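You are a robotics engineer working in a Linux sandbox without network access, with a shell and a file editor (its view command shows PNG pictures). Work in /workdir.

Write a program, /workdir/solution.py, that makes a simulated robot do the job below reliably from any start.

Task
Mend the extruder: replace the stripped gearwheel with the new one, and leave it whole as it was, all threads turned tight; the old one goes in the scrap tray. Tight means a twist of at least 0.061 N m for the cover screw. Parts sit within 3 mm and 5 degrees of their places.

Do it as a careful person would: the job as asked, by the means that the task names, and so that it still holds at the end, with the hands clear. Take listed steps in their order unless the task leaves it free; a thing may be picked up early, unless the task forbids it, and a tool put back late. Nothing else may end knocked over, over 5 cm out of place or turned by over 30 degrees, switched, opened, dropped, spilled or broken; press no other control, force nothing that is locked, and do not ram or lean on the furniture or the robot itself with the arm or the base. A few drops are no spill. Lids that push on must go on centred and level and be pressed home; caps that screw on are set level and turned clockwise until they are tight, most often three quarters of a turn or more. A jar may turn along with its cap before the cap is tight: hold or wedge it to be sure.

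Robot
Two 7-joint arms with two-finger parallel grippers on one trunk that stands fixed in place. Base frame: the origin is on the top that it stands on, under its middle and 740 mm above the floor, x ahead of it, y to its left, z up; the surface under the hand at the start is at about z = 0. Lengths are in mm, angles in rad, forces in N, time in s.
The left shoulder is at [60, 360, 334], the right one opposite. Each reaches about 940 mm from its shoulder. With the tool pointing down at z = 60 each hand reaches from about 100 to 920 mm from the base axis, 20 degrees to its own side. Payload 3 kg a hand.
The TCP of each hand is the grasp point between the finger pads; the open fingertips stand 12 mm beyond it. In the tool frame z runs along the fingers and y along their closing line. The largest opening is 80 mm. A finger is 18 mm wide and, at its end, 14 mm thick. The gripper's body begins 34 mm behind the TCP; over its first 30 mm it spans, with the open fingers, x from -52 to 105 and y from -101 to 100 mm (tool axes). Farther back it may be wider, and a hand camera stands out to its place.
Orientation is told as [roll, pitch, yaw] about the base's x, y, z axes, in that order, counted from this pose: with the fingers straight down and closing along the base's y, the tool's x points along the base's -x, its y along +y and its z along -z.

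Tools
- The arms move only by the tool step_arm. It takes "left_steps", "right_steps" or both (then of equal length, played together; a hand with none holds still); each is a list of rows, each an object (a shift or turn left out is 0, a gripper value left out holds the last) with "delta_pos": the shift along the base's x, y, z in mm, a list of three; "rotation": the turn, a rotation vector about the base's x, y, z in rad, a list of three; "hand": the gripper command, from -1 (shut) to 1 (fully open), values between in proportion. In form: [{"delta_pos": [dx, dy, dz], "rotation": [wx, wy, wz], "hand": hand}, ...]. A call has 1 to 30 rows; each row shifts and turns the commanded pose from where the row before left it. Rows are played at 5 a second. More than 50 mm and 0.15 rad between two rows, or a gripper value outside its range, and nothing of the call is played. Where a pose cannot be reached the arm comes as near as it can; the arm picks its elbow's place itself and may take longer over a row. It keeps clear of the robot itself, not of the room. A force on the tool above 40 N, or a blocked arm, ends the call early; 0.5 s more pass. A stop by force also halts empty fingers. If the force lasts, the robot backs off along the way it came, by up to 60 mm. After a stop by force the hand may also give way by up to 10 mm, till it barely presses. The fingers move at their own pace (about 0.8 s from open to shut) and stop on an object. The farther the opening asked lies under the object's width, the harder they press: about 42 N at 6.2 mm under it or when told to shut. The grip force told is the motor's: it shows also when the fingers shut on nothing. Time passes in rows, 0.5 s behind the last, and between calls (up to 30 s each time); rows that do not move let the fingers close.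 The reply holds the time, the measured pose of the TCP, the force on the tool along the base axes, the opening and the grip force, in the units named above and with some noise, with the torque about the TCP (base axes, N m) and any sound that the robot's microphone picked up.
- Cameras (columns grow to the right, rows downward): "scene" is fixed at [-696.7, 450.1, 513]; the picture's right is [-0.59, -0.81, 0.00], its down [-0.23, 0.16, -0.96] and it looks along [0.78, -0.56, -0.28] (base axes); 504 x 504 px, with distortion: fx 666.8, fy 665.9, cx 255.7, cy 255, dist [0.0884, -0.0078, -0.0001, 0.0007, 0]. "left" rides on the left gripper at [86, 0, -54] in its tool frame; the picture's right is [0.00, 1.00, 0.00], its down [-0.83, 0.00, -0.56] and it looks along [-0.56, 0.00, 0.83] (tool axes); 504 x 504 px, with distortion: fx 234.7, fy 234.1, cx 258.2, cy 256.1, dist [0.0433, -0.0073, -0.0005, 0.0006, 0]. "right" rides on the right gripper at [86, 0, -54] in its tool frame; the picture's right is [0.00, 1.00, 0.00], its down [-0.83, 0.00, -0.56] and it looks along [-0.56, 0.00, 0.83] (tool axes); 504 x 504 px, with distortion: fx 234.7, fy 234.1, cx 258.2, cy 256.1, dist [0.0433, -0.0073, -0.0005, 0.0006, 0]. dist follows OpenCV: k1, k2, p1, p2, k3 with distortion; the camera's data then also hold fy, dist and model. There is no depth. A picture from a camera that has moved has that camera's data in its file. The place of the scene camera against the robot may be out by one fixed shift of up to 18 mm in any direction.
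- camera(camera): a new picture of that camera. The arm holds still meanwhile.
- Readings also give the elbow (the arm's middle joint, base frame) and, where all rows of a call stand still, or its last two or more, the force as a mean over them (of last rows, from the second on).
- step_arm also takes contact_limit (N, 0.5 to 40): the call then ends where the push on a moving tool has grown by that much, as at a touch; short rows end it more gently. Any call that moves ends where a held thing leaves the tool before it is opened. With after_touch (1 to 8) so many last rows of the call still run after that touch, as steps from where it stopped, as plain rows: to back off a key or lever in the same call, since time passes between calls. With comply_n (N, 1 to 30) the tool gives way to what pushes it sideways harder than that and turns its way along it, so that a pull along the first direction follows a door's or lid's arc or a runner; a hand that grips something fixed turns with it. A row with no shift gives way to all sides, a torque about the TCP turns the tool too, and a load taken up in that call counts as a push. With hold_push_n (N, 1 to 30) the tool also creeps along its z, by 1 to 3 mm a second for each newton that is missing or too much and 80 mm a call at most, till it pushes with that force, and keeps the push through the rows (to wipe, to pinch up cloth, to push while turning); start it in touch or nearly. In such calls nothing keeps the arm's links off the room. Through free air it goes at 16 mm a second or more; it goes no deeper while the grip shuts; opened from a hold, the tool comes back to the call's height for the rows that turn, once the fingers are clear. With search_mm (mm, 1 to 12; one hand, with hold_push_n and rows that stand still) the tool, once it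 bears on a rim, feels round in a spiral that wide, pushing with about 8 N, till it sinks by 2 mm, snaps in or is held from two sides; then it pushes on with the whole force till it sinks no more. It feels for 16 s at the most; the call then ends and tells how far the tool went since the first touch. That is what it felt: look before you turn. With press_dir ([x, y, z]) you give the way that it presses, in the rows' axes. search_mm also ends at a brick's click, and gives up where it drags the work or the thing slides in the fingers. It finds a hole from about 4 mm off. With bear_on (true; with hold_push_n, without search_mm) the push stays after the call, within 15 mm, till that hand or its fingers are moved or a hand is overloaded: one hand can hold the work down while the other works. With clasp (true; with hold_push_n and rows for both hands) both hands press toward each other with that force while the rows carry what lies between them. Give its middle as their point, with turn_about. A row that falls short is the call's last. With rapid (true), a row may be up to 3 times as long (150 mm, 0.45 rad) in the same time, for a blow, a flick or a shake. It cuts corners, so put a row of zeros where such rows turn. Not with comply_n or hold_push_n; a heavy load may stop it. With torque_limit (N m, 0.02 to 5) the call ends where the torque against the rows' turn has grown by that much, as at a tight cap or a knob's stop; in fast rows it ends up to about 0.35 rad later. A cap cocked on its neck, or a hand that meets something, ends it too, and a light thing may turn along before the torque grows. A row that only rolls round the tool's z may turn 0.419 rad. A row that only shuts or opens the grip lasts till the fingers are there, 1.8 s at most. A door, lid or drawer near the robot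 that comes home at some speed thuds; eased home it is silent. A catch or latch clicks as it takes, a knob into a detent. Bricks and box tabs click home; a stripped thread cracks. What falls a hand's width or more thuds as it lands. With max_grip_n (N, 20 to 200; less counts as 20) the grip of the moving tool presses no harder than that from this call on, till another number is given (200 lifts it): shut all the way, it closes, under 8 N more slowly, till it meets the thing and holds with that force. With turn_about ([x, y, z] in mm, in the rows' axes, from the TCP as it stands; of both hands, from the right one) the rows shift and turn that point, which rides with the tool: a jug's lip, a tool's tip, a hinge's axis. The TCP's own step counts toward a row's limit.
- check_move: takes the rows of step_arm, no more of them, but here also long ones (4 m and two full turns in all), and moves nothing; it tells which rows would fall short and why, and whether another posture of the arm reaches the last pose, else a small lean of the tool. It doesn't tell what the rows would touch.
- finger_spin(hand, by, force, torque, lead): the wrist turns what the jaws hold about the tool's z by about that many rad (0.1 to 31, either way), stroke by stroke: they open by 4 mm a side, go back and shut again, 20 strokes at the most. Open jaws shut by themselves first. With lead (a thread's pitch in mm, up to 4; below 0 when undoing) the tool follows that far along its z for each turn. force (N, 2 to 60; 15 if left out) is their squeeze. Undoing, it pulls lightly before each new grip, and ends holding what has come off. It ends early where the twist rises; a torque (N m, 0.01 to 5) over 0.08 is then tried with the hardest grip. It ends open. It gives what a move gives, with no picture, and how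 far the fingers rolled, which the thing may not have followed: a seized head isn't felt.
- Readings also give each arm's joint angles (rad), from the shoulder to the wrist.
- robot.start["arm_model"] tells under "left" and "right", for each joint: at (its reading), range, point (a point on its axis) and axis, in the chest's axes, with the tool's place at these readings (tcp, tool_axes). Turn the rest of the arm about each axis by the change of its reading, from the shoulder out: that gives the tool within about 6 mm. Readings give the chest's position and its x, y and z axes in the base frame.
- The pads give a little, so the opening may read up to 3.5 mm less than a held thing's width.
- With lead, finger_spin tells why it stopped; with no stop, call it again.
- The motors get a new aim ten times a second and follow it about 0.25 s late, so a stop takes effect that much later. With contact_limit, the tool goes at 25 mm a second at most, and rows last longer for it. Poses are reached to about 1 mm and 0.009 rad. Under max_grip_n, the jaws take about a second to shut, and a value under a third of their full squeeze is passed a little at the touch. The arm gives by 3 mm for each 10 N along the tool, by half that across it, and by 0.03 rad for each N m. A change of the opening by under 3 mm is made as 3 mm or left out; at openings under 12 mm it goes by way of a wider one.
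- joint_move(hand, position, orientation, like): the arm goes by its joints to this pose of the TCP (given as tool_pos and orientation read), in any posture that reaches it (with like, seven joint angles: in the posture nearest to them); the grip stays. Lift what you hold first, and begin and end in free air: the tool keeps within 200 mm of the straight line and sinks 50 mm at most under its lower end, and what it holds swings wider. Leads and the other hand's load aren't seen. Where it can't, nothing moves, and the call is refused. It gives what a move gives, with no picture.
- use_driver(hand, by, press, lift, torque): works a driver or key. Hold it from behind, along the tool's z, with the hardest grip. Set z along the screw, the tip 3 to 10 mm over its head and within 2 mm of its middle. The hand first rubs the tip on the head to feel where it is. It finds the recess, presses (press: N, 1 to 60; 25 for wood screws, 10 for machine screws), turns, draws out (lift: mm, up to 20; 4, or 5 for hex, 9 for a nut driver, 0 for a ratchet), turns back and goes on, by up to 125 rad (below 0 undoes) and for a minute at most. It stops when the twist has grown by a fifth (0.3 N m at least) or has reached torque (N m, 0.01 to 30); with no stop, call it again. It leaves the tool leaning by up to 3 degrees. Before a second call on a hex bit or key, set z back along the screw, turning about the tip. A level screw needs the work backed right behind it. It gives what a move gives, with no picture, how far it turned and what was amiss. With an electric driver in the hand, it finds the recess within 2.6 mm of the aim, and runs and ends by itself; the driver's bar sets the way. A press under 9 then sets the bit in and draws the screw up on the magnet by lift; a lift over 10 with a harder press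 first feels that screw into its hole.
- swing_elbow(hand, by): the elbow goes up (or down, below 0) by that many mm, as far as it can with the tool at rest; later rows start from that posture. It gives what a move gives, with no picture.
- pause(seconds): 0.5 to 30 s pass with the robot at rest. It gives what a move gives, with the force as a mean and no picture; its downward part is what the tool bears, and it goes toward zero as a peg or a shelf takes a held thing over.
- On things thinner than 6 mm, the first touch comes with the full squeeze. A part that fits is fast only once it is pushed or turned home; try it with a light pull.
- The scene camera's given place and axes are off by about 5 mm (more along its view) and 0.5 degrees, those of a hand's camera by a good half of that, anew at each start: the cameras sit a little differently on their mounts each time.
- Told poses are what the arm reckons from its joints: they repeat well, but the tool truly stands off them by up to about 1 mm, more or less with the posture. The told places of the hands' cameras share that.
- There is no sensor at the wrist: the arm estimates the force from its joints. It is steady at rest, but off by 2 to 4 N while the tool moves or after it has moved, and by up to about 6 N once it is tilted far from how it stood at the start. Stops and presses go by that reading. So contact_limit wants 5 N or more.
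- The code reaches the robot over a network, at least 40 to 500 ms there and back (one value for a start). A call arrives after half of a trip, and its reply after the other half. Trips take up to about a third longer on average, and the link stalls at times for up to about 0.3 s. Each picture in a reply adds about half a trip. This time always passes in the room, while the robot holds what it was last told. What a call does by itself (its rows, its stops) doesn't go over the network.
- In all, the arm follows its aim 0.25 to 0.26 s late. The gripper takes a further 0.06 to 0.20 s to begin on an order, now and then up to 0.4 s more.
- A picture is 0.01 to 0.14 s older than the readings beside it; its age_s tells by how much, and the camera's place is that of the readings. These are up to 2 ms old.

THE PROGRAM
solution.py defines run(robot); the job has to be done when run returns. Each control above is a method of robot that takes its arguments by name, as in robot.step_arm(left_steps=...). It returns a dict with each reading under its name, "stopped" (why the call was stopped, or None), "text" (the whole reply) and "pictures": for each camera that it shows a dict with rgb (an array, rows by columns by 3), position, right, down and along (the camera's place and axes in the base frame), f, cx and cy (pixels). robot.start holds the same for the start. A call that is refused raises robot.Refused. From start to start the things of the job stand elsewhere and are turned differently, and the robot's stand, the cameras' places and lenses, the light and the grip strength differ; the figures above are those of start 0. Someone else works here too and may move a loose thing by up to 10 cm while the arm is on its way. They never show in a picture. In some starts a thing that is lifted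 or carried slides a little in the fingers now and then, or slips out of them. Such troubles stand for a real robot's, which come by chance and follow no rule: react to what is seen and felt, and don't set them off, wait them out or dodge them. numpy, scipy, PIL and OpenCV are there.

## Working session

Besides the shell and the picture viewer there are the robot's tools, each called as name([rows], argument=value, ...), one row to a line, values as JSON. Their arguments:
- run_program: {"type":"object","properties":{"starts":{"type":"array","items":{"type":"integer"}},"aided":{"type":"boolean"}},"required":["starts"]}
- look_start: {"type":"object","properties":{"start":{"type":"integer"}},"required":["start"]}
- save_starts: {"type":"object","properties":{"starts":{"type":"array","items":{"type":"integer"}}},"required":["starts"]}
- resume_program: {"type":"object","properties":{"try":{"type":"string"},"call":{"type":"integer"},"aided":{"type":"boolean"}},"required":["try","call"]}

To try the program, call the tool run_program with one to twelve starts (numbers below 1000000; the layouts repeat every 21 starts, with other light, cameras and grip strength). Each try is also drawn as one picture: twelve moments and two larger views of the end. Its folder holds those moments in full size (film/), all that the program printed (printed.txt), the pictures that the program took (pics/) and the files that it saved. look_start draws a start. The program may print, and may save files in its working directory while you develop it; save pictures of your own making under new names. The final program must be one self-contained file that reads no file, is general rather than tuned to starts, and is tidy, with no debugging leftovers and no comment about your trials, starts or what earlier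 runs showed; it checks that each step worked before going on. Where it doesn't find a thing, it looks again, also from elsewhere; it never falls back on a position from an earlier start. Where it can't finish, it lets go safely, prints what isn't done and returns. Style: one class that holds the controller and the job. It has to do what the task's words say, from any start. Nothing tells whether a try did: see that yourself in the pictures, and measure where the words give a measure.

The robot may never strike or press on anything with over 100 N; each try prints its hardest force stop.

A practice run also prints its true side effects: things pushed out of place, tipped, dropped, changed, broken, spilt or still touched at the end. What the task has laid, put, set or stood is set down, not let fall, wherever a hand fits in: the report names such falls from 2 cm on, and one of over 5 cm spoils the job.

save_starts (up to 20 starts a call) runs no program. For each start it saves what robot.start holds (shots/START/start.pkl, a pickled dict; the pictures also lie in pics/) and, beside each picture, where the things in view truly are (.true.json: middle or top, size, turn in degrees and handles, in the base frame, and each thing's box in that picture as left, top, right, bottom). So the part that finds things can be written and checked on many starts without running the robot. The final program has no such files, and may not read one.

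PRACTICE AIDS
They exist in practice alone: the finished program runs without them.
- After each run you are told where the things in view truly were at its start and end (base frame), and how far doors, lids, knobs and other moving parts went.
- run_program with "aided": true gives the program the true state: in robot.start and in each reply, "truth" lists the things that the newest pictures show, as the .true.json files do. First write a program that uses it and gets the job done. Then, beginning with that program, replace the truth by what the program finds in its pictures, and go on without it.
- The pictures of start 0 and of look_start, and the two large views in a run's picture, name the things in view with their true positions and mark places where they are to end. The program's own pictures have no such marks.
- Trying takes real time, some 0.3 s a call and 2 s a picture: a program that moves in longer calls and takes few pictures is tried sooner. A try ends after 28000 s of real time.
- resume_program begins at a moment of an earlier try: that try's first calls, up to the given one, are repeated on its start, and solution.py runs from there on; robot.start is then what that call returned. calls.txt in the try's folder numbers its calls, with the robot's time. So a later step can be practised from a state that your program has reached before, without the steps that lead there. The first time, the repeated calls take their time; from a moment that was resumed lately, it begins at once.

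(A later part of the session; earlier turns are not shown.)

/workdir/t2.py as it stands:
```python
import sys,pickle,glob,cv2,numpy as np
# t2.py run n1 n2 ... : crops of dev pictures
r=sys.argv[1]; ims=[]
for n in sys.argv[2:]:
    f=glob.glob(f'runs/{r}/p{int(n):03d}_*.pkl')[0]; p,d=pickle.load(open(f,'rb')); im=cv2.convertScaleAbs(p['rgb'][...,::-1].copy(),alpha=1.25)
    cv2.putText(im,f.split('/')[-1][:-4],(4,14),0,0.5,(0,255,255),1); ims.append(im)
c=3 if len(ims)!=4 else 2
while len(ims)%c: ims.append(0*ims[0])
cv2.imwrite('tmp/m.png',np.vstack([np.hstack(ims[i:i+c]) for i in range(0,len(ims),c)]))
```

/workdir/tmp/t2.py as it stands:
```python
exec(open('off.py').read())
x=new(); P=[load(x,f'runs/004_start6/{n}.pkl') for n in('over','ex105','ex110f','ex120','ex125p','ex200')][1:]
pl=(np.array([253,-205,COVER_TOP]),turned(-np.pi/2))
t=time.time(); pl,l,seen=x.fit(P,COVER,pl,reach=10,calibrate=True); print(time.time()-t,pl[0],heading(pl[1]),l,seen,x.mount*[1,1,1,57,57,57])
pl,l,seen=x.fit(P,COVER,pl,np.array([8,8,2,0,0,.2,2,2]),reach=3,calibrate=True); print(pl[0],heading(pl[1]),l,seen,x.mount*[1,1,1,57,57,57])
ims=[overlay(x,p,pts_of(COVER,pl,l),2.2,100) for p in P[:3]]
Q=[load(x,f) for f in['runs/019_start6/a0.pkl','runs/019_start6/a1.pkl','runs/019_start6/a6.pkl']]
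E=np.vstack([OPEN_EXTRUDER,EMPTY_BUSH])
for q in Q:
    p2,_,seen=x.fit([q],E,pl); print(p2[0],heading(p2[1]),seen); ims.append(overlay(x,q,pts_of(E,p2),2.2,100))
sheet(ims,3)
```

```bash
cd /workdir && cat src/job.py
```

```text
    # ------------------------------------------------------------------ looking about

    def look_at(self, point, yaw=None, tilt=0.3, distance=135):
        """A picture of the point from a clear side, as near as may be to this yaw and tilt of the hand."""
        options = grid(np.arange(-4.8, 0.5, 0.2), np.arange(-0.2, 0.7, 0.2), distance * np.array([1, 1.25, 1.6, 2.1]))
        frames = turned(options[:, 0], options[:, 1]) @ FINGERS_DOWN
        cameras = point - options[:, 2:] * (frames @ CAMERA_AXIS)
        sight = point + np.arange(35, 135, 10)[:, None, None] * unit(cameras - point)
        hidden = self.gaps(sight, self.obstacles).min(0) < 12
        costs = (4 * np.abs(options[:, 0] - (self.aim[3] if yaw is None else yaw)) + 15 * np.abs(options[:, 1] - tilt)
                 + 12 * options[:, 2] / distance + 25 * hidden)
        self.approach(np.c_[cameras - frames @ CAMERA_PLACE, options[:, :2]], costs)
        return self.picture()

    def other_side(self):
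        """A yaw from which a thing looks different than from this one."""
        return self.aim[3] + (1.6 if self.aim[3] < -2 else -1.6)

    def survey(self, poses=OVERVIEWS):
        """Picture the bench from above, and note what has to be kept clear of."""
        self.overviews = [self.picture() for pose in poses if self.travel(np.array(pose, float))]
        require(len(self.overviews) > 1, "the bench could not be looked over")
        self.note_surroundings()

    def look_for(self, shape, place, note, tilt=0.3):
        """Look closely at a thing, or else search the bench for it, and note its place. Tells whether it was found."""
        for attempt in range(4):
            if attempt % 2:
                self.survey(OVERVIEWS if attempt == 1 else OVERVIEWS + MORE_OVERVIEWS)
                origin, axes = self.search(self.overviews, shape, place[0][2], FLAT, place[0]) or place
                place = origin, axes @ turned(np.pi * (axes[:, 0] @ place[1][:, 0] < 0))
                note(place)
            picture = self.look_at(place[0] + shape.top * UP, -1.5 * attempt if attempt else None, tilt)
            found, seen = self.fit([self.past_load(picture)], shape.edges, place, reach=10)
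            if seen[0] > 0.6:
                note(found)
                return True
        return False

    def note_surroundings(self):
        for name, colour in (("red driver", RED), ("blue driver", BLUE)):
            spot = self.find_driver(self.overviews, colour)
            if spot is not None:
                self.obstacles[name] = (np.r_[spot, 112], np.eye(3), np.array([0, 0, 30]), 12.5)
                self.obstacles[name + " socket"] = (np.r_[spot, 40], np.eye(3), np.array([0, 0, 40]), 9)
        foot = self.find_leaflet(self.overviews)
        if foot is not None:
            axes = turned(foot[1], 0.47)
            self.obstacles["leaflet"] = (np.r_[foot[0], 0] + axes @ [30, 0, 150], axes, np.array([30, 218, 150]), 0)
        tray = self.search(self.overviews, TRAY, TRAY_TOP)
        if tray is not None:
            self.note_tray(tray)

    def note_tray(self, place):
        self.tray = place
        self.obstacles["tray"] = (place[0] - 13 * UP, place[1], np.array([42, 35, 5]), 8)

    def note_extruder(self, place):
        self.extruder = origin, axes = place
        self.obstacles["base plate"] = (origin - 76 * UP, axes, np.array([65, 50, 3]), 0)
        self.obstacles["body"] = (origin - 51 * UP, axes, np.array([35, 22, 26]), 0)
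        self.obstacles["shaft"] = (self.seat() + 19 * UP, axes, np.array([0, 0, 9]), 4)
        for index, screw in enumerate(SCREWS):
            self.obstacles[f"post {index}"] = (origin + axes @ screw - 22 * UP, axes, np.array([0, 0, 7]), 5.5)

    def note_cover(self, place):
        self.cover = origin, axes = place
        self.obstacles["cover"] = (origin - 7.5 * axes[:, 2], axes, np.array([33, 18, 5.5]), 2)
        self.obstacles["screws"] = (origin + 5 * axes[:, 2], axes, np.array([27, 0, 0.5]), 4.3)

    def note_closed(self, place):
        self.note_extruder(place)
        self.note_cover(place)

    def note_gear(self, name, place):
        self.gears[name] = origin, axes = place
        self.obstacles[name] = (disc(place), axes, np.zeros(3), 13.5)
        self.obstacles[name + " shaft"] = (origin + 16 * axes[:, 2], axes, np.array([0, 0, 12]), 4)

    def seat(self):
        """Where the end of a gearwheel's stub belongs."""
        return self.extruder[0] + self.extruder[1] @ BUSH - 7 * UP

    def find_extruder(self):
        """Find the closed extruder, and learn from all sides of it how the camera sits on the hand."""
        self.obstacles["unseen"] = (np.array([350, -300, 0]), np.eye(3), np.array([500, 700, 280]), 0)
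        self.survey()
        if not {"red driver", "leaflet", "tray"} <= set(self.obstacles):
            self.survey(MORE_OVERVIEWS + OVERVIEWS)
        del self.obstacles["unseen"]
        for _ in range(3):
            place = self.search(self.overviews, COVER, COVER_TOP)
            if place is not None:
                self.note_closed(place)
                pictures = [self.look_at(place[0], yaw, tilt) for yaw, tilt in ALL_SIDES]
                place, seen = self.fit_either_way(pictures, COVER.edges, place, reach=16)
                if np.median(seen) > 0.55:
                    place, _ = self.fit(pictures + self.overviews, COVER.edges, place, reach=14, calibrate=True)
                    self.note_closed(place)
                    self.mount_slack = np.zeros(6)
                    self.note_surroundings()
                    require(self.tray is not None, "the scrap tray was not found")
                    return
            self.survey(MORE_OVERVIEWS + OVERVIEWS)
        raise RuntimeError("the extruder was not found")

    # ------------------------------------------------------------------ picking up and setting down

    def lost_load(self):
        return self.held is not None and self.width < self.held_width - 5

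    def load_weight(self):
        return -self.call("pause", seconds=0.5)["left_contact_force"][2]

    def hold(self, place, points, widths):
        """Shut the fingers on the thing at this place, which has these points. Tells whether they have it."""
        self.held_width = self.grip(0)
        if not widths[0] < self.held_width < widths[1]:
            return False
        self.held_points = points
        self.note_held(place)
        return True

    def in_hand(self, place):
        """A place, told in the tool frame."""
        frame = self.measured_frame()
        return (place[0] - self.measured()[:3]) @ frame, frame.T @ place[1]

    def note_held(self, place):
        self.held = self.in_hand(place)
        self.load = self.held_points @ self.held[1].T + self.held[0]

    def held_place(self):
        frame = self.measured_frame()
        return self.measured()[:3] + frame @ self.held[0], frame @ self.held[1]

    def release(self, rise=31):
        """Open the fingers as far as they were before they shut, and draw them up."""
        self.grip(self.last_opening)
        self.held, self.load = None, NO_POINTS
        self.move(raised(self.aim, rise), step=7)

    def poses_to_set(self, origins, headings):
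        """Hand poses that would put the held thing at these origins and headings, as upright as the hand can lean."""
        hand = self.held[1].T @ FINGERS_DOWN
        tilt = np.clip(np.arctan2(-hand[2, 0], hand[2, 2]), -0.44, 0.75)
        poses = hand_poses(np.atleast_2d(origins), np.atleast_1d(headings) + np.arctan2(-hand[0, 1], hand[1, 1]), tilt)
        poses[:, :3] -= tool_frame(poses) @ self.held[0]
        return poses

    def poses_to_rest(self, spots, headings):
        """The same, with the held thing's lowest point as high as the spots."""
        poses = self.poses_to_set(spots, headings)
        poses[:, 2] = spots[:, 2] - (self.load @ tool_frame(poses[0])[2]).min()
        return poses

    def lower(self, pose, beyond=0.0, slow_from=0.0):
        """Go down to the pose and beyond it, till something is touched. Returns the height left above the pose."""
        stopped = self.aim[2] > pose[2] + slow_from + 1 and self.move(raised(pose, slow_from), step=5, contact_limit=8)
        if slow_from and not stopped:
            self.move(raised(pose, -beyond), step=1, contact_limit=6)
        return self.measured()[2] - pose[2]

    def feel_home(self, pose, depth, spread, tries):
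        """Lower the held thing at one likely spot round the pose after another, till it goes in and is pressed home.

        It lies depth mm high where it misses. spread tells how far off it may be, ahead of the hand and to its side.
        """
        spots = grid(np.arange(-4, 4.1, 0.2), np.arange(-4, 4.1, 0.2), [0])
        chance = np.exp(-0.5 * length(spots[:, :2] / spread) ** 2)
        spots = spots @ turned(pose[3]).T
        for _ in range(tries):
            target = pose + np.r_[spots[chance.argmax()], 0, 0]
            if not self.move(raised(target, depth + 4), step=4, contact_limit=8):
                self.settle()
            left = self.lower(target, 2, depth + 4)
            if left < depth - 1.2:
                self.move(raised(target, -6), step=1, contact_limit=10)
            if self.lost_load() or self.measured()[2] < pose[2] + 0.4 * depth:
                return not self.lost_load()
            away = length(spots[:, :2] + pose[:2] - self.measured()[:2])
            chance *= 1 - 0.9 * np.exp(-(away / 0.9) ** 4)
            if left < 5:  # part of the way in, so the spot is close by
                chance *= 0.1 + np.exp(-(away / 1.5) ** 2)
            chance *= 1 - 0.3 * np.exp(-(length(spots[:, :2] + pose[:2] - target[:2]) / 0.5) ** 2)
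            self.move(np.r_[self.aim[:2], pose[2] + depth + 4, pose[3:]], step=4)
        return False

    def free_spots(self, size):
        """Hand poses that would rest the held thing on a bare patch of that size, and what speaks against each."""
        headings = heading(self.extruder[1]) + np.arange(8) * np.pi / 4
        spots = grid(np.arange(30, 400, 8), np.arange(-450, 20, 8), [0], headings)
        usable = (self.gaps(spots[:, :3], self.obstacles) > 30) & (length(spots[:, :2] - LEFT_SHOULDER[:2]) > 390)
        spots, headings = spots[usable, :3], spots[usable, 3]
        poses = self.poses_to_rest(spots, headings)
        footprints = grid(*np.linspace(-0.5, 0.5, 7) * np.c_[[*size]], [0]) @ turned(headings).transpose(0, 2, 1)
        free = on_map(self.bare_bench(self.overviews), spots[:, None] + 0.85 * footprints).min(1)
        room = self.robot_clearance(poses, SHOULDER_ANGLES)
        costs = (length((spots - self.aim[:3])[:, :2]) / 18 - 4 * np.log(free.clip(1, 20)) + 200 * (free < 1)
                 + (60 - room).clip(0) / 6)
        for name, wanted in ((NEW, 120), ("leaflet", 90), ("red driver socket", 100), ("blue driver socket", 100)):
            costs += (wanted - self.gaps(spots, {name})).clip(0) / 5
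        best = np.argsort(costs + 1000 * (room < 4))[:2000]
        best = best[self.gaps(spots[best, None] + footprints[best], self.obstacles).min(1) > 10]
        return poses[best], costs[best]

    def set_aside(self, size, see_held):
        """Set the held thing down on a free spot of the bench. Returns its place, or None if the hand has lost it."""
        poses, costs = self.free_spots(size)
        next_grips = poses * [1, 1, 1, 1, -1] + [0, 0, 0, 0, 0.3]
        costs += 15 * (self.clearance(next_grips, (), SHOULDER_ANGLES) < 4)
        for tries_left in (2, 1, 0):
            pose = self.approach(poses, costs, 24, ())
            if self.lost_load():
                return None
            require(pose is not None, "there is no free place to set it down")
            see_held()
            origin, axes = self.held_place()
            on_something = self.lower(self.poses_to_rest(origin[None] * [1, 1, 0], heading(axes))[0], 8, 12) > 2.8
            if self.lost_load():
                return None
            if not (on_something and tries_left):
                break
            costs += 100 * (length((poses - pose)[:, :2]) < 50)
            self.move(raised(self.aim, 24), step=6)
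        place = self.held_place()
        self.release()
        return place

    # ------------------------------------------------------------------ the screws

    def see_closed_extruder(self):
        shape = COVER._replace(edges=cover_edges(self.lifts))
        require(self.look_for(shape, self.extruder, self.note_closed), "the closed extruder was not found")

    def see_screws(self):
        """Look at the screws from the side, and note how far each stands above its seat."""
        sides = heading(self.extruder[1]) + np.pi * np.arange(-2.5, 2)
        sides = sides[(sides > -4.4) & (sides < 0.6)]
        for _ in range(2):
            pictures = [self.look_at(self.extruder[0], sides[np.abs(sides - self.aim[3]).argmin()], -0.1)]
            place, seen = self.fit(pictures, cover_edges(self.lifts), self.extruder)
            if seen[0] > 0.55:
                break
            self.see_closed_extruder()
        self.note_closed(place)
        lifts = self.screw_lifts(pictures, place)
        self.lifts = np.where(lifts > 3.3, SCREW_TRAVEL, lifts.clip(0))

    def screw_grip(self, index):
        return self.extruder[0] + self.extruder[1] @ SCREWS[index] + SCREW_GRIP * UP

    def stroke_ends(self, spot, shoulders=None):
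        """The two hand poses at the ends of the longest clear turn of the fingers round this spot."""
        poses = np.array([[*spot, yaw, 0.0] for yaw in np.arange(-5.4, 0.8, 0.05)])
        if shoulders is None:
            self.turn_right_shoulder(poses)
        clear = np.minimum(*(self.clearance(raised(poses, height), ON_COVER, shoulders) for height in (0, 22))) > 4
        ends = np.flatnonzero(np.diff(np.r_[False, clear, False])).reshape(-1, 2)
        return poses[ends[np.diff(ends).argmax()] - [0, 1]] if len(ends) else poses[[0, 0]]

    def hover_over_screw(self, index, way):
        """Go to just above a screw. Returns the ends of a stroke that undoes it, or, with a way of -1, does it up."""
        self.set_opening(SCREW_OPENING)
        for _ in range(14):
            first, last = self.stroke_ends(self.screw_grip(index))[::way]
            require(abs(last[3] - first[3]) > 0.3, "there is no room to turn a cover screw")
            if not self.travel(raised(first, 22), [first, last]):
                continue
            place = self.confirm(cover_edges(self.lifts), self.extruder)
            if place is None:
                self.see_closed_extruder()
                if length(self.screw_grip(index) - first[:3]) > 3 or not self.travel(raised(first, 22)):
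                    continue
            self.note_closed(place or self.extruder)
            first[:3] = last[:3] = self.screw_grip(index)
            return first, last
        raise RuntimeError("a cover screw is out of reach")

    def turn_screw(self, index, turns):
        """Turn a screw with the fingers, stroke by stroke; turns above zero undo it.
< truncated lines 283-510 >
...self.lifts = np.zeros(2)
            if self.see_held_cover() < COVER_SLIDE and not self.lost_load():
                return axes[2, 2] > UPRIGHT and origin[2] - pose[2] + finger_depth(pose[4]) > COVER_GRIP - COVER_SLIDE
            if not self.lost_load():
                self.lower(pose)
            self.note_cover(self.cover)
            self.release()
        raise RuntimeError("the cover could not be picked up")

    def lay_cover_aside(self):
        """Set the held cover down on a free spot; if it slips out of the fingers, fetch it again."""
        for _ in range(4):
            place = self.set_aside((70, 60), self.see_held_cover)
            if place is not None:
                return self.note_cover((np.r_[place[0][:2], COVER_LEGS], turned(heading(place[1]))))
            origin, axes = self.held_place()
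            self.release(15)
            over_body = (np.abs((origin - self.extruder[0]) @ self.extruder[1])[:2] < [30, 18]).all()
            self.note_cover((np.r_[origin[:2], COVER_TOP + 3 if over_body else COVER_LEGS], turned(heading(axes))))
            self.pick_up_cover()
        raise RuntimeError("the cover kept slipping out of the fingers")

    def take_off_cover(self):
        for _ in range(7):
            self.undo_screws()
            self.survey()
            self.first_overviews = self.overviews
            self.note_gear(NEW, (np.r_[self.gear_spots(None)[0][:2], 0], np.eye(3)))
            if self.lift_off_cover():
                break
        else:
            raise RuntimeError("the cover did not come off")
        self.lay_cover_aside()

    def put_on_cover(self):
        for _ in range(5):
            self.see_open_extruder(OPEN_EXTRUDER)
            origin, axes = self.extruder
            well_held = self.pick_up_cover(self.extruder)
            if well_held and self.approach(self.poses_to_set(origin, heading(axes)), 0, 28, ON_COVER) is not None:
                self.see_held_cover()
                if self.seat_cover():
                    del self.obstacles[NEW], self.obstacles[NEW + " shaft"]
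                    return
            self.lay_cover_aside()
            self.fit_new_gear()
        raise RuntimeError("the cover did not go on")

    # ------------------------------------------------------------------ the gearwheels

    def see_open_extruder(self, shape):
        require(self.look_for(shape, self.extruder, self.note_extruder, 0.5), "the open extruder was not found")

    def gear_spots(self, last_seen):
        """Points at which the pictures of the bench suggest a gearwheel, the likeliest first."""
        colours, shown = self.bench_maps(self.overviews, lambda image: colourfulness(image, 1.5), 15.0)
        score = self.roundness(self.overviews) - (mean_where(colours, shown) - 0.3).clip(0, 0.3)
        if last_seen is not None:
            score += 6 * self.changes(self.first_overviews, self.overviews).clip(0, 0.1)
            score -= length(BENCH - last_seen[:2]) / 1000
        points = np.dstack([BENCH, np.full(BENCH.shape[:2], DISC_MIDDLE)])
        score[self.gaps(points, {"cover", "red driver socket", "blue driver socket", "leaflet", "body"}) < 6] = -1
        return [np.r_[spot, DISC_MIDDLE] for spot in peaks(score, -0.9, 7)]

    def see_gear(self, name, point):
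        """Look from above and aslant for this gearwheel near the point, and note it. Tells whether it is there."""
        pictures = []
        for side in (None, self.other_side()):
            pictures += [self.look_at(point, side, 0.6), self.look_at(point, tilt=-0.1)]
            place, score = self.gear_near(pictures, point)
            if not GEAR_HINT < score < GEAR_PLAIN:
                break
        least = GEAR_SEEN - 0.12 * self.is_seated(place)
        if score < least or (self.brownness(pictures, place) > 0.19) != (name == OLD):
            return False
        self.note_gear(name, place)
        self.gear_pictures = pictures
        return True

    def find_gear(self, name):
        """Find a gearwheel where it was seen last, or else wherever it has got to."""
        last_seen = disc(self.gears[name])
        if name in self.obstacles and self.see_gear(name, last_seen):
            return
        for poses in [OVERVIEWS, OVERVIEWS + MORE_OVERVIEWS] * 2:
            self.survey(poses)
            spots = self.gear_spots(last_seen)
            spots.insert(2, self.seat() + 15 * UP)
            for point in spots:
                self.note_gear(name, gear_place(point, np.eye(3)))
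                if self.see_gear(name, point):
                    return
        raise RuntimeError(f"the {name} was not found")

    def gear_grasps(self, place, options):
        """Hand poses for the rim of a gearwheel, from rows of yaw, tilt and offset ahead of the hand."""
        origin, axes = place
        yaw, tilt, offset = options.T
        if axes[2, 2] > UPRIGHT:
            height = 8.5 - 2.5 * np.abs(tilt).clip(0, 0.6) + finger_depth(tilt) - DISC_MIDDLE
            reach = (5 * np.sin(tilt) + offset)[:, None] * turned(yaw)[:, :, 0] + height[:, None] * UP
            return hand_poses(disc(place) + reach, yaw, tilt)
        poses = hand_poses(disc(place) + 8 * turned(yaw, tilt)[:, :, 2], yaw, tilt)
        poses[:, 2] = np.maximum(poses[:, 2], origin[2] + (GEAR_POINTS @ axes[2]).min() + 2 + finger_depth(tilt))
        return poses

    def gear_grasp_options(self, axes, close_to):
        """Rows of yaw, tilt and offset for taking a gearwheel so that it can be stood upright, and their costs."""
        tilts = np.arange(-0.5, 0.85, 0.1)
        if axes[2, 2] > UPRIGHT:
            options = grid(np.arange(-5.4, 0.8, 0.1), tilts, [0, -4, 4])
            at_seat = self.gear_grasps((self.seat(), np.eye(3)), options[::3])
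            room = self.clearance(at_seat, close_to, SHOULDER_ANGLES).reshape(-1, len(tilts)).max(0)
            return options, np.abs(options) @ [0, 10, 0.6] + 30 * np.isin(options[:, 1], tilts[room < 4])
        options = grid(heading(axes) + np.arange(40) * np.pi / 20, tilts, [0])
        aside = options[:, 0] - heading(axes)
        needed = options[:, 1] - np.arccos(axes[2, 2]) * np.sign(np.cos(aside))
        return options, (3 * np.abs(options[:, 1]) + 15 * np.abs(np.sin(aside))
                         + np.where(np.abs(np.sin(aside)) < 0.35, overtilt(needed), 60))

    def grip_gear(self, name):
        """Take a gearwheel by its rim and lift it. Tells whether the hand has it."""
        place, close_to = self.gears[name], [name, name + " shaft", *ON_GEAR]
        upness = place[1][2, 2]
        self.set_opening(GEAR_OPENING if upness > UPRIGHT else GEAR_OPENING + 6)
        options, costs = self.gear_grasp_options(place[1], close_to)
        grasps = self.gear_grasps(place, options)
        pose = self.approach(grasps, costs, 28, close_to)
        if pose is None:
            return False
        picture = self.picture()
        axis, lean_slack = (UP, 0) if upness > 0.996 else (place[1][:, 2], 0.05)
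        if self.fit_gear([picture], disc(place), axis, [1, 1, 0, 0, 0, 0])[1] < GEAR_HINT:
            return False
        place, _ = self.fit_gear(self.gear_pictures + [picture], disc(place), axis, [1, 1, 1] + [lean_slack] * 3)
        pose = self.gear_grasps(place, options[None, length(grasps - pose).argmin()])[0]
        left = self.lower(pose)
        hand, axes = turned(self.measured()[3]), place[1]
        middle = disc(place) - (disc(place) - self.measured()[:3]) @ hand[:, 1] * hand[:, 1]
        if abs(axes[:, 2] @ hand[:, 1]) < 0.35:  # the fingers set it square
            axes = turned(heading(hand), np.arctan2(axes[:, 2] @ hand[:, 0], axes[2, 2]))
        if left > 2.5 or not self.hold(gear_place(middle, axes), GEAR_POINTS, (18, 35)):
            self.failed.append(pose)
            self.release()
            return False
        del self.obstacles[name], self.obstacles[name + " shaft"]
        self.first_sight = self.sight_held_gear()
        self.gripped = self.held
        self.move(raised(self.aim, 10), step=3, contact_limit=12)
        self.move(raised(pose, 38 if place[0][2] > 30 else 24), step=6)
        return True

    def sight_held_gear(self):
        """How the gearwheel shows in the fingers, as told by gear_sitting, or None if it does not show well."""
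        held, frame = self.held_place(), self.measured_frame()
        place, score = self.fit_gear([self.picture()], disc(held), held[1][:, 2], [2.5, 0.4, 2.5, 0, 0.15, 0], frame)
        return gear_sitting(self.in_hand(place)) if score > GEAR_SEEN else None

    def see_held_gear(self):
        """Tell whether the gearwheel has slid in the fingers since they shut, and allow for it.

        A slide is believed only if it shows both against the grip as it was meant and as it was first seen.
        """
        sight = self.sight_held_gear()
        if sight is None or self.first_sight is None:
            return False
        changes = sight - [gear_sitting(self.gripped), self.first_sight]
        sizes = np.maximum(np.abs(changes[:, :2] @ [0.57, 0.82]) / 0.9, np.abs(wrap(changes[:, 2])) / 0.07)
        slid = sizes.min() > 1
        x, z, lean = changes[sizes.argmin()] * slid
        self.held = gear_place(disc(self.gripped) + [x, 0, z], turned(0.0, lean) @ self.gripped[1])
        self.note_held(self.held_place())
        return slid

    def let_go_of_gear(self, name):
        """After a gearwheel has left the fingers by itself: note about where, and get the hand clear."""
        self.gears[name] = self.held_place()
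        self.release(10)

    def in_tray(self, name):
        middle = (self.obstacles[name][0] - self.tray[0]) @ self.tray[1]
        return box_distance(middle + 10 * UP, np.array([44, 37, 10])) < 0

    def put_in_tray(self):
        """Set the held gearwheel down in the middle of the scrap tray."""
        for _ in range(3):
            headings = heading(self.tray[1]) + np.arange(0, 2 * np.pi, 0.2)
            spots = np.tile(self.tray[0] - TRAY_DEPTH * UP, (len(headings), 1))
            pose = self.approach(self.poses_to_rest(spots, headings), 0, 50, ["tray"])
            if self.lost_load():
                return self.let_go_of_gear(OLD)
            place = None if pose is None else self.confirm(TRAY.edges, self.tray)
            if place is not None:
                self.see_held_gear()
                floor = place[0] - TRAY_DEPTH * UP
                self.lower(self.poses_to_rest(floor[None], heading(self.held_place()[1]))[0], 6, 10)
                self.note_gear(OLD, self.held_place())
                return self.release(45)
            self.look_for(TRAY, self.tray, self.note_tray)
        raise RuntimeError("the scrap tray could not be reached")

    def scrap_old_gear(self):
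        self.see_open_extruder(OPEN_EXTRUDER)
        self.note_gear(OLD, (self.seat(), np.eye(3)))
        for _ in range(7):
            self.find_gear(OLD)
            if self.in_tray(OLD):
                return
            if self.grip_gear(OLD):
                self.put_in_tray()
        raise RuntimeError("the stripped gearwheel did not get into the tray")

    def insert_gear(self):
        """Put the held gearwheel's stub into the bush. Tells whether it went home; the hand still holds it."""
        headings = np.arange(0, 2 * np.pi, 0.1)
        poses = self.poses_to_set(np.tile(self.seat(), (len(headings), 1)), headings)
        costs = np.abs(poses[:, 3] + np.pi / 2)
        for _ in range(3):
            pose = self.approach(poses, costs, 38, ON_GEAR)
            if pose is None:
                return False
            place = self.confirm(EMPTY_EXTRUDER.edges, self.extruder)
            if place is not None:
                break
            costs += 10 * (np.abs(poses[:, 3] - pose[3]) < 1)
        else:
            return False
        self.note_extruder(place)
        slid = self.see_held_gear()
        pose = self.poses_to_set(self.seat(), heading(self.held_place()[1]))[0]
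        self.move(raised(pose, 34), step=5)
        if self.feel_home(pose, 7, (1.4 if slid else 0.9, 0.7), 10):
            return True
        self.move(raised(pose, 38), step=6)
        return False

    def fit_new_gear(self):
        for _ in range(12):
            self.see_open_extruder(OPEN_EXTRUDER if self.is_seated(self.gears[NEW]) else EMPTY_EXTRUDER)
            self.find_gear(NEW)
            if self.is_seated(self.gears[NEW]):
                return
            upright = self.gears[NEW][1][2, 2] > UPRIGHT
            if not self.grip_gear(NEW):
                continue
            if upright and self.insert_gear():
                self.note_gear(NEW, self.held_place())
                self.release(38)
            elif self.lost_load() or (place := self.set_aside((50, 50), self.see_held_gear)) is None:
                self.let_go_of_gear(NEW)
            else:
                self.note_gear(NEW, place)
        raise RuntimeError("the new gearwheel did not go in")

    def is_seated(self, place):
        return length(place[0] - self.seat()) < 3.5 and place[1][2, 2] > 0.99

    # ------------------------------------------------------------------ the job

    def prepare(self):
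        lift = (450 - self.state["right_tool_pos"][2]) / 6
        self.call("step_arm", right_steps=[{"delta_pos": [0, 0, lift]}] * 6)
        self.move(np.r_[self.aim[:2], 380, self.aim[3:]])
        require(any(self.park_right_arm(angle) for angle in SHOULDER_ANGLES), "the right arm could not be parked")
        self.find_extruder()
        self.home = self.extruder
        self.make_reachable()

    def withdraw(self):
        """Set down whatever is still in the hand, and take the hand clear."""
        if self.held is not None:
            with contextlib.suppress(RuntimeError):
                self.set_aside((70, 60), lambda: None)
        if self.held is not None:
            if not self.lost_load():
                self.lower(raised(self.aim, 12 - self.aim[2]))
            self.release()
        if not self.travel(np.r_[OPEN_AIR, self.aim[3], 0]):
            self.move(raised(self.aim, 40), contact_limit=10)

    def run(self):
        steps = [("finding the extruder", self.prepare),
                 ("taking off the cover", self.take_off_cover),
                 ("scrapping the stripped gearwheel", self.scrap_old_gear),
                 ("fitting the new gearwheel", self.fit_new_gear),
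                 ("putting on the cover", self.put_on_cover),
                 ("tightening the screws", self.tighten_screws),
                 ("setting the extruder back in its place", self.put_back_extruder)]
        try:
            while steps:
                steps[0][1]()
                steps.pop(0)
            print("The extruder is mended.")
        except Exception as trouble:  # whatever it is, the hand must let go and get clear
            print(f"Stopped, as {trouble}. Not done: {', '.join(name for name, _ in steps)}.")
        self.withdraw()
```

```bash
cd /workdir && python3 t2.py 048_start209 34 35 39 41 42 51 55 56 57
```

```text
(no output)
```

View /workdir/tmp/m.png

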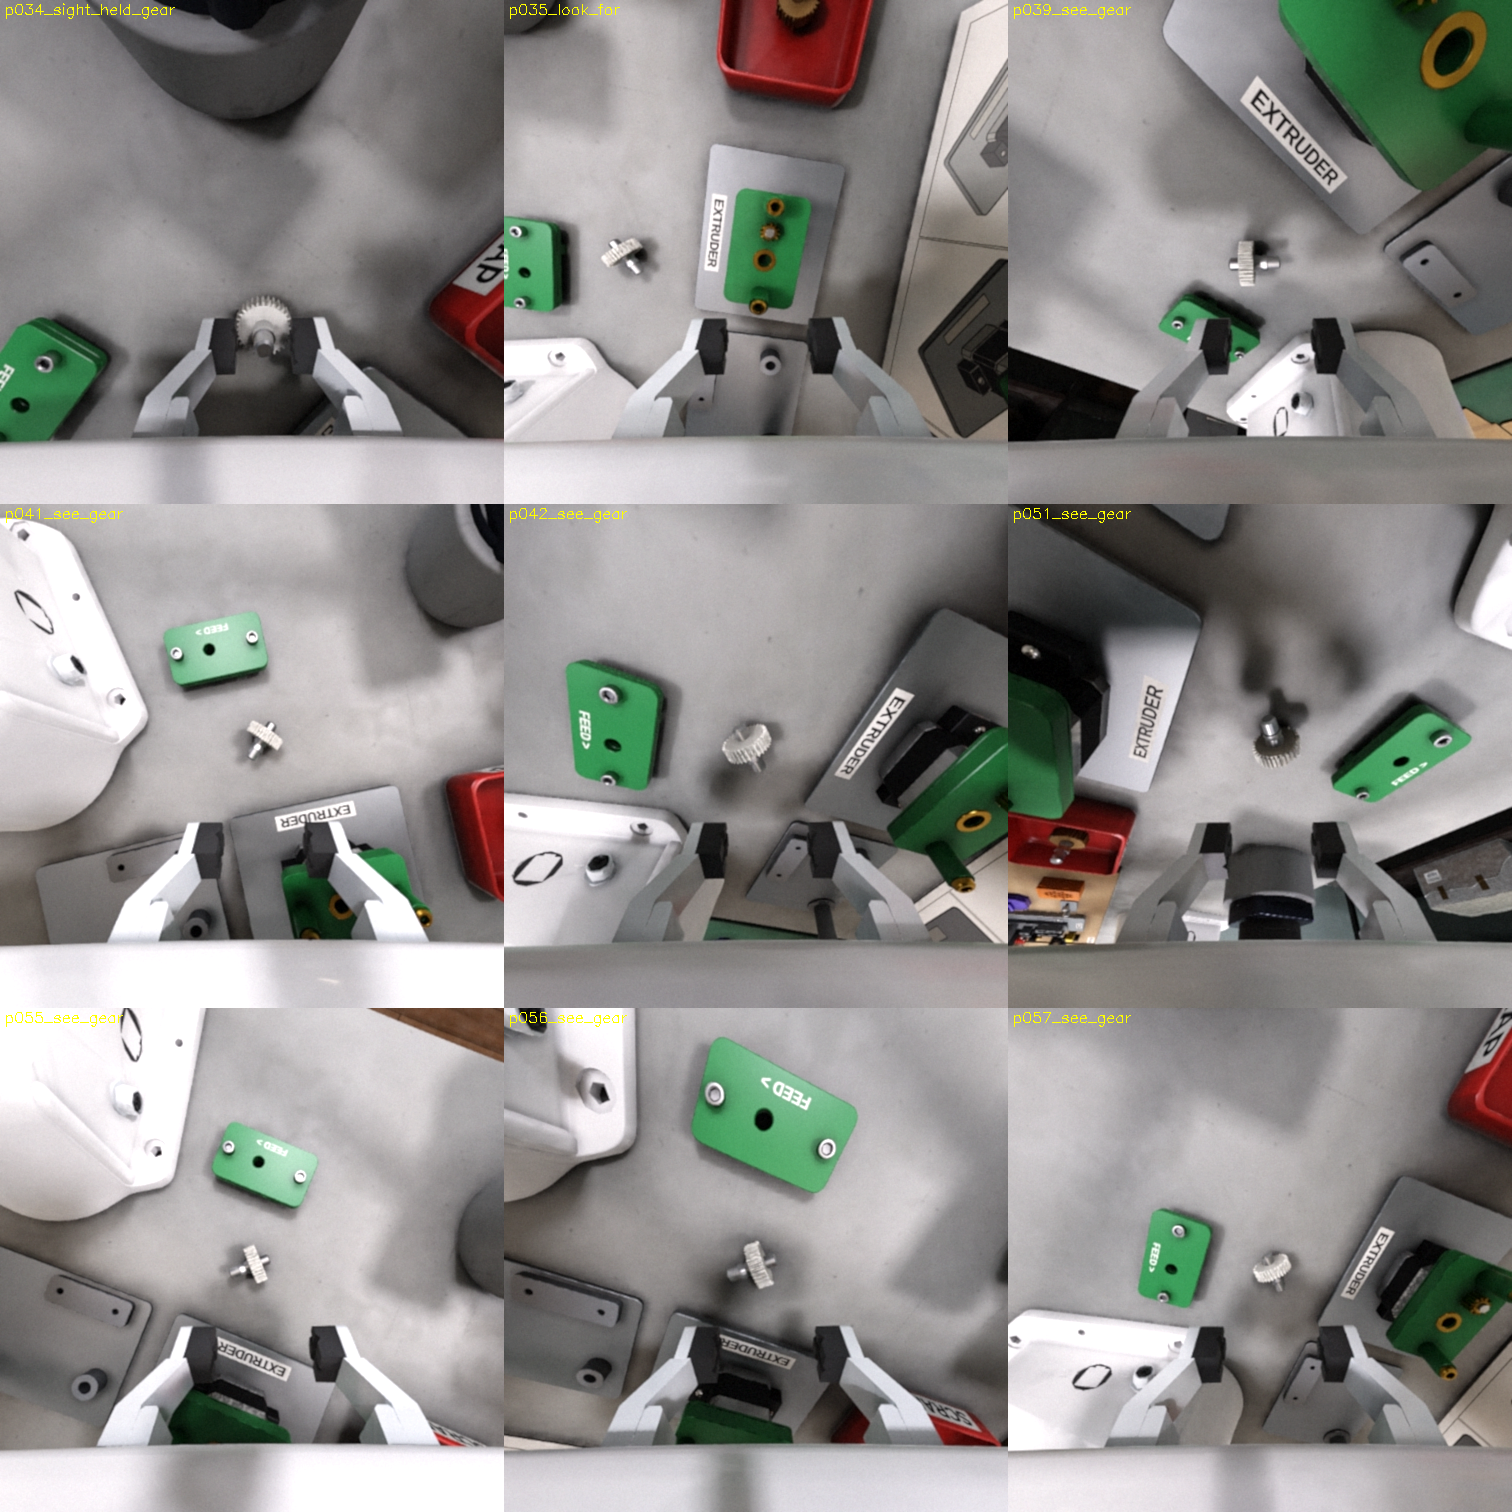

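```bash
cd /workdir && cat src/head.py src/shapes.py
```

```text
"""Mend the extruder: swap its stripped gearwheel for the new one.

The left hand does the work and its camera does the looking; the right arm is parked aside.
The two cover screws are turned with the fingers and stay in the cover while it is off.

Lengths are in mm and angles in rad. A hand pose is (x, y, z, yaw, tilt): the fingers close
along a level line, and tilt is the lean about that line. A thing's place is (origin, axes).
"""
import contextlib
import re
from collections import namedtuple

import cv2
import numpy as np
from scipy.spatial.transform import Rotation

UP = np.array([0.0, 0.0, 1.0])
NO_POINTS = np.zeros((0, 3))
FINGERS_DOWN = np.diag([-1.0, 1.0, -1.0])
POSE_SCALE = np.array([1, 1, 1, 130, 200])  # about how far the hand's parts go for a unit of each

# The robot. Boxes are x, y and z ranges in the tool frame; a finger's y counts from its pad.
LEFT_SHOULDER = np.array([60.0, 360.0, 334.0])
RIGHT_BASE = np.array([60.0, -360.0, 0.0])
CAMERA_PLACE, CAMERA_AXIS = np.array([86.0, 0.0, -54.0]), np.array([-0.56, 0.0, 0.83])
HAND_BOXES = [(-25, 25, -102, 102, -70, -34), (-31, 31, -104, 104, -115, -70), (-53, -28, -18, 18, -81, -42),
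              (72, 108, -17, 17, -82, -45), (28, 72, -6, 6, -95, -62)]
FINGER_BOXES = [(-9, 9, 0, 14, -4, 12), (-11, 11, 6, 22, -18, -4), (-12, 12, 10, 27, -34, -18)]
# Balls (x, y, z, radius) by which the arms keep apart; those from WRIST_BALLS on are the wrist.
HAND_BALLS = np.array([(0, y, z, 20) for y in (-82, -41, 41, 82) for z in (-57, -92)]
                      + [(93, 0, -65, 15), (7, 0, -57, 58), (4, 46, -125, 44), (0, 0, -140, 48),
                         (0, 0, -185, 48), (0, 0, -234, 48)], float)
WRIST_BALLS = 10
OPEN_AIR = np.array([270.0, -60.0, 260.0])
SHOULDER_ANGLES = [0.4, 0.0, 0.8, -0.4, 1.2]


ALL_ROUND, FAR_SIDE, FLANKS = (-2, 2), (-2, 0.05), (-0.2, 0.2)  # how much an edge may face the camera


def outline(centre, half, radius, colour, shows=ALL_ROUND, spacing=1.5):
    """Edge points of a level, rounded rectangle whose inside has more of the colour than its outside.

    A row holds a point, its outward normal, the colour, and where it shows.
    """
    a, b = half[0] - radius, half[1] - radius
    count = int(1.6 * radius / spacing) + 1
    rows = []
    for quarter, (x, y) in enumerate([(a, b), (-a, b), (-a, -b), (a, -b)]):
        arc = (quarter + np.arange(0.5, count) / count) * np.pi / 2
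        rows += [(x + radius * np.cos(t), y + radius * np.sin(t), np.cos(t), np.sin(t)) for t in arc]
    for side in (-1, 1):
        rows += [(x, side * half[1], 0, side) for x in np.arange(spacing / 2 - a, a, spacing)]
        rows += [(side * half[0], y, side, 0) for y in np.arange(spacing / 2 - b, b, spacing)]
    return np.array([(x + centre[0], y + centre[1], centre[2], u, v, 0, *colour, *shows) for x, y, u, v in rows])


def ring(centre, radius, colour, shows=ALL_ROUND):
    return outline(centre, (radius, radius), radius, colour, shows, spacing=1.0)


def cover_edges(lifts=(0, 0)):
    """The edges of the cover, with its screws standing so far above their seats."""
    heads = [ring(top + lift * UP, 4.1, -GREEN, FAR_SIDE if lift > SEATED else ALL_ROUND)
             for top, lift in zip(SCREWS, lifts)]
    return np.vstack([outline((0, 0, 0), (35, 20), 7, GREEN, FAR_SIDE), ring((5, 0, 0), 4.2, -GREEN), *heads])


def marks(radius, angles, heights, line, facing, weight):
    """Spots on a gearwheel where a line shows or, with a weight below zero, where none does.

    A row holds radius, angle from the camera's side and height, the line's direction, from where it is
    seen (outward, along the axis, from anywhere), and its weight.
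    """
    spots = grid([radius], np.radians(angles), heights)
    return np.c_[spots, np.tile([*line, *facing, weight / len(spots)], (len(spots), 1))]


def gear_marks():
    outward, around, axial = np.eye(3)
    near, far, whole, sides = np.arange(-70, 71, 14), np.arange(100, 261, 16), np.arange(0, 360, 15), [-90, 90]
    rows = [marks(13, near, np.arange(7.4, 15, 1.8), axial, (1, 0, 0), 1),
            marks(4.85, sides, np.arange(16, 24), axial, (0, 1, 0.5), 0.3),
            marks(6.3, sides, np.arange(16, 24), axial, (0, 1, 0.5), -0.3),
            marks(4.2, near, [23], around, (0, 1, 0.5), 0.2), marks(4, near, [25.5], around, (0, 1, 0.5), -0.2)]
    for way, shaft, end in ((1, np.arange(24, 32), 31.8), (-1, np.arange(1, 7), 0)):
        face, facing, past_disc = [11 + 4 * way], (0, way, 0), (0, way, 0.6)
        rows += [marks(12.8, whole, face, outward, facing, 1), marks(11, whole, face, outward, facing, -1),
                 marks(11.9, whole, face, around, facing, 1), marks(10.5, whole, face, around, facing, -1),
                 marks(14.7, far, face, outward, facing, -0.3),
                 marks(13.6, near, [11 - 5.6 * way], axial, (0, way, 0.15), -0.6),
                 marks(3.95, sides, shaft, axial, past_disc, 0.6), marks(5.3, sides, shaft[2:], axial, past_disc, -0.6),
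                 marks(3, whole, [end], around, facing, 0.5), marks(1.5, whole[::2], [end], around, facing, -0.5)]
    return np.vstack(rows)


def disc(place):
    """The middle of the toothed disc of a gearwheel at this place."""
    return place[0] + DISC_MIDDLE * place[1][:, 2]


def gear_place(middle, axes):
    """The place of a gearwheel that has its disc there."""
    return middle - DISC_MIDDLE * axes[:, 2], axes


def gear_sitting(held):
    """How a gearwheel at this place in the tool frame sits between the pads: its disc's x and z, and its lean."""
    return np.array([*disc(held)[::2], np.arctan2(-held[1][0, 2], -held[1][2, 2])])


def peaks(score, least, count):
    """The places of the highest, well separated values on a map of the bench."""
    score, found = score.copy(), []
    while len(found) < count and score.max() > least:
        found.append(BENCH.reshape(-1, 2)[score.argmax()])
        score[length(BENCH - found[-1]) < 22] = -np.inf
    return found


def on_map(bench_map, points):
    return sample(np.float32(bench_map), (points[..., :2] - BENCH[0, 0])[..., ::-1] / 2)


# Colours, as weights of red, green and blue.
GREEN, RED, BLUE, BRASS = np.array([[-0.5, 1, -0.5], [1, -0.5, -0.5], [-0.5, -0.5, 1], [1, -0.3, -0.7]])
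SHINY = BRASS + 0.25  # brass, or a glare on it

# A thing with a flat, coloured top: its edges, its colour, and that top's height in its frame and size.
Shape = namedtuple("Shape", "edges colour top size")

# The extruder and its cover share a frame: x along them, from the pinion to the gearwheel, and the
# origin in the middle of the cover's top when it is on.
COVER_TOP, COVER_LEGS = 78.3, 16.0
COVER_GRIP, COVER_SLIDE = 14.5, 4.0  # how far under its top the fingers reach, and how much of that it may slide
HEAVY = 5.0  # N: a load that tells that the extruder still hangs on the cover
SCREWS = np.array([[-27.0, 0, 5], [27.0, 0, 5]])  # the tops of the tight screws
PITCH, SCREW_TRAVEL, SCREW_GRIP, SCREW_OPENING = 0.8, 4.4, 9.0, 16
SEATED = 1.2  # the most by which a screw that is down may seem to stand above its seat
TEST_TWIST = 0.12  # N m: twice what is asked, since the arm tells a twist only roughly
BUSH = np.array([5.0, 0, -25.3])
COVER = Shape(cover_edges(), GREEN, 0, (70, 40))
COVER_POINTS = box_surface((-35, 35, -20, 20, -COVER_LEGS, 5), 8)
ON_GEAR = ["body", "shaft"]  # the obstacles that the fingers come close to at the gearwheel's seat
ON_COVER = [*ON_GEAR, "cover", "screws", "post 0", "post 1"]  # and at the cover
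OPEN_EXTRUDER = Shape(np.vstack([outline((0, 0, -26.3), (35, 22), 6, GREEN, FAR_SIDE)]
                                + [ring((x, 0, -5), radius, colour) for x in (-27, 27)
                                   for radius, colour in ((4, SHINY), (2.2, -SHINY))]), GREEN, -26.3, (70, 44))
EMPTY_BUSH = np.vstack([ring(BUSH, 7, SHINY), ring(BUSH, 4.2, -SHINY)])
EMPTY_EXTRUDER = OPEN_EXTRUDER._replace(edges=np.vstack([OPEN_EXTRUDER.edges, EMPTY_BUSH]))

# A gearwheel's origin is the end of its short stub; the toothed disc lies 7 to 15 mm above it.
GEAR_MARKS = gear_marks()
GEAR_POINTS = np.vstack([outline((0, 0, z), (radius, radius), radius, UP, spacing=5)[:, :3]
                         for radius, z in ((4, 0), (13, 7), (13, 15), (4, 24), (4, 32))])
DISC_MIDDLE, GEAR_OPENING = 11.0, 37
OLD, NEW = "stripped gearwheel", "new gearwheel"
UPRIGHT = 0.97  # the least cosine of its lean at which a gearwheel stands
GEAR_LEANS = [[0], [0.61], [2.09], [1.3, np.pi]]  # standing, tipped, head down, and propped on something
GEAR_HINT, GEAR_SEEN, GEAR_PLAIN = 0.75, 1.05, 1.45  # scores: worth a closer look, seen from two sides, beyond doubt

TRAY_TOP, TRAY_DEPTH = 26.0, 22.0
TRAY = Shape(outline((0, 0, 0), (50, 42.5), 10, RED, FAR_SIDE, spacing=3), RED, 0, (100, 85))
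DRIVER_TOP = 149.0
DRIVER = np.vstack([ring((0, 0, z), 12.2, RED, FLANKS) for z in range(-60, -8, 6)]
                   + [ring((0, 0, 0), 8.3, -RED, (0.3, 2))])

# How far a guess at a place may be off: a shift and a turn.
FLAT, LOOSE = np.array([[8, 8, 0, 0, 0, 0.2], [8, 8, 8, 0.2, 0.2, 0.2]])
STRAY = 190  # how far a thing may have got from where it was last seen
MOUNT_SLACK = np.array([3, 3, 4, 0.006, 0.006, 0.006])

# The part of the bench that is searched, as a map with cells of 2 mm, and hand poses that overlook it.
BENCH = grid(np.arange(-80.0, 520, 2), np.arange(-720.0, 220, 2)).reshape(300, 470, 2)
OVERVIEWS = [(290, -60, 380, 0, 0.45), (300, -300, 345, 0, 0.35), (260, -180, 380, -3.1, 0.35)]
MORE_OVERVIEWS = [(290, -370, 350, -1.6, 0.0), (330, 40, 380, -0.8, 0.3)]
ALL_SIDES = [(-4.6, 0), (-3, 0), (-1.6, 0), (0, 0), (-0.4, 0.5)]  # yaws and tilts from which to look at one thing
```

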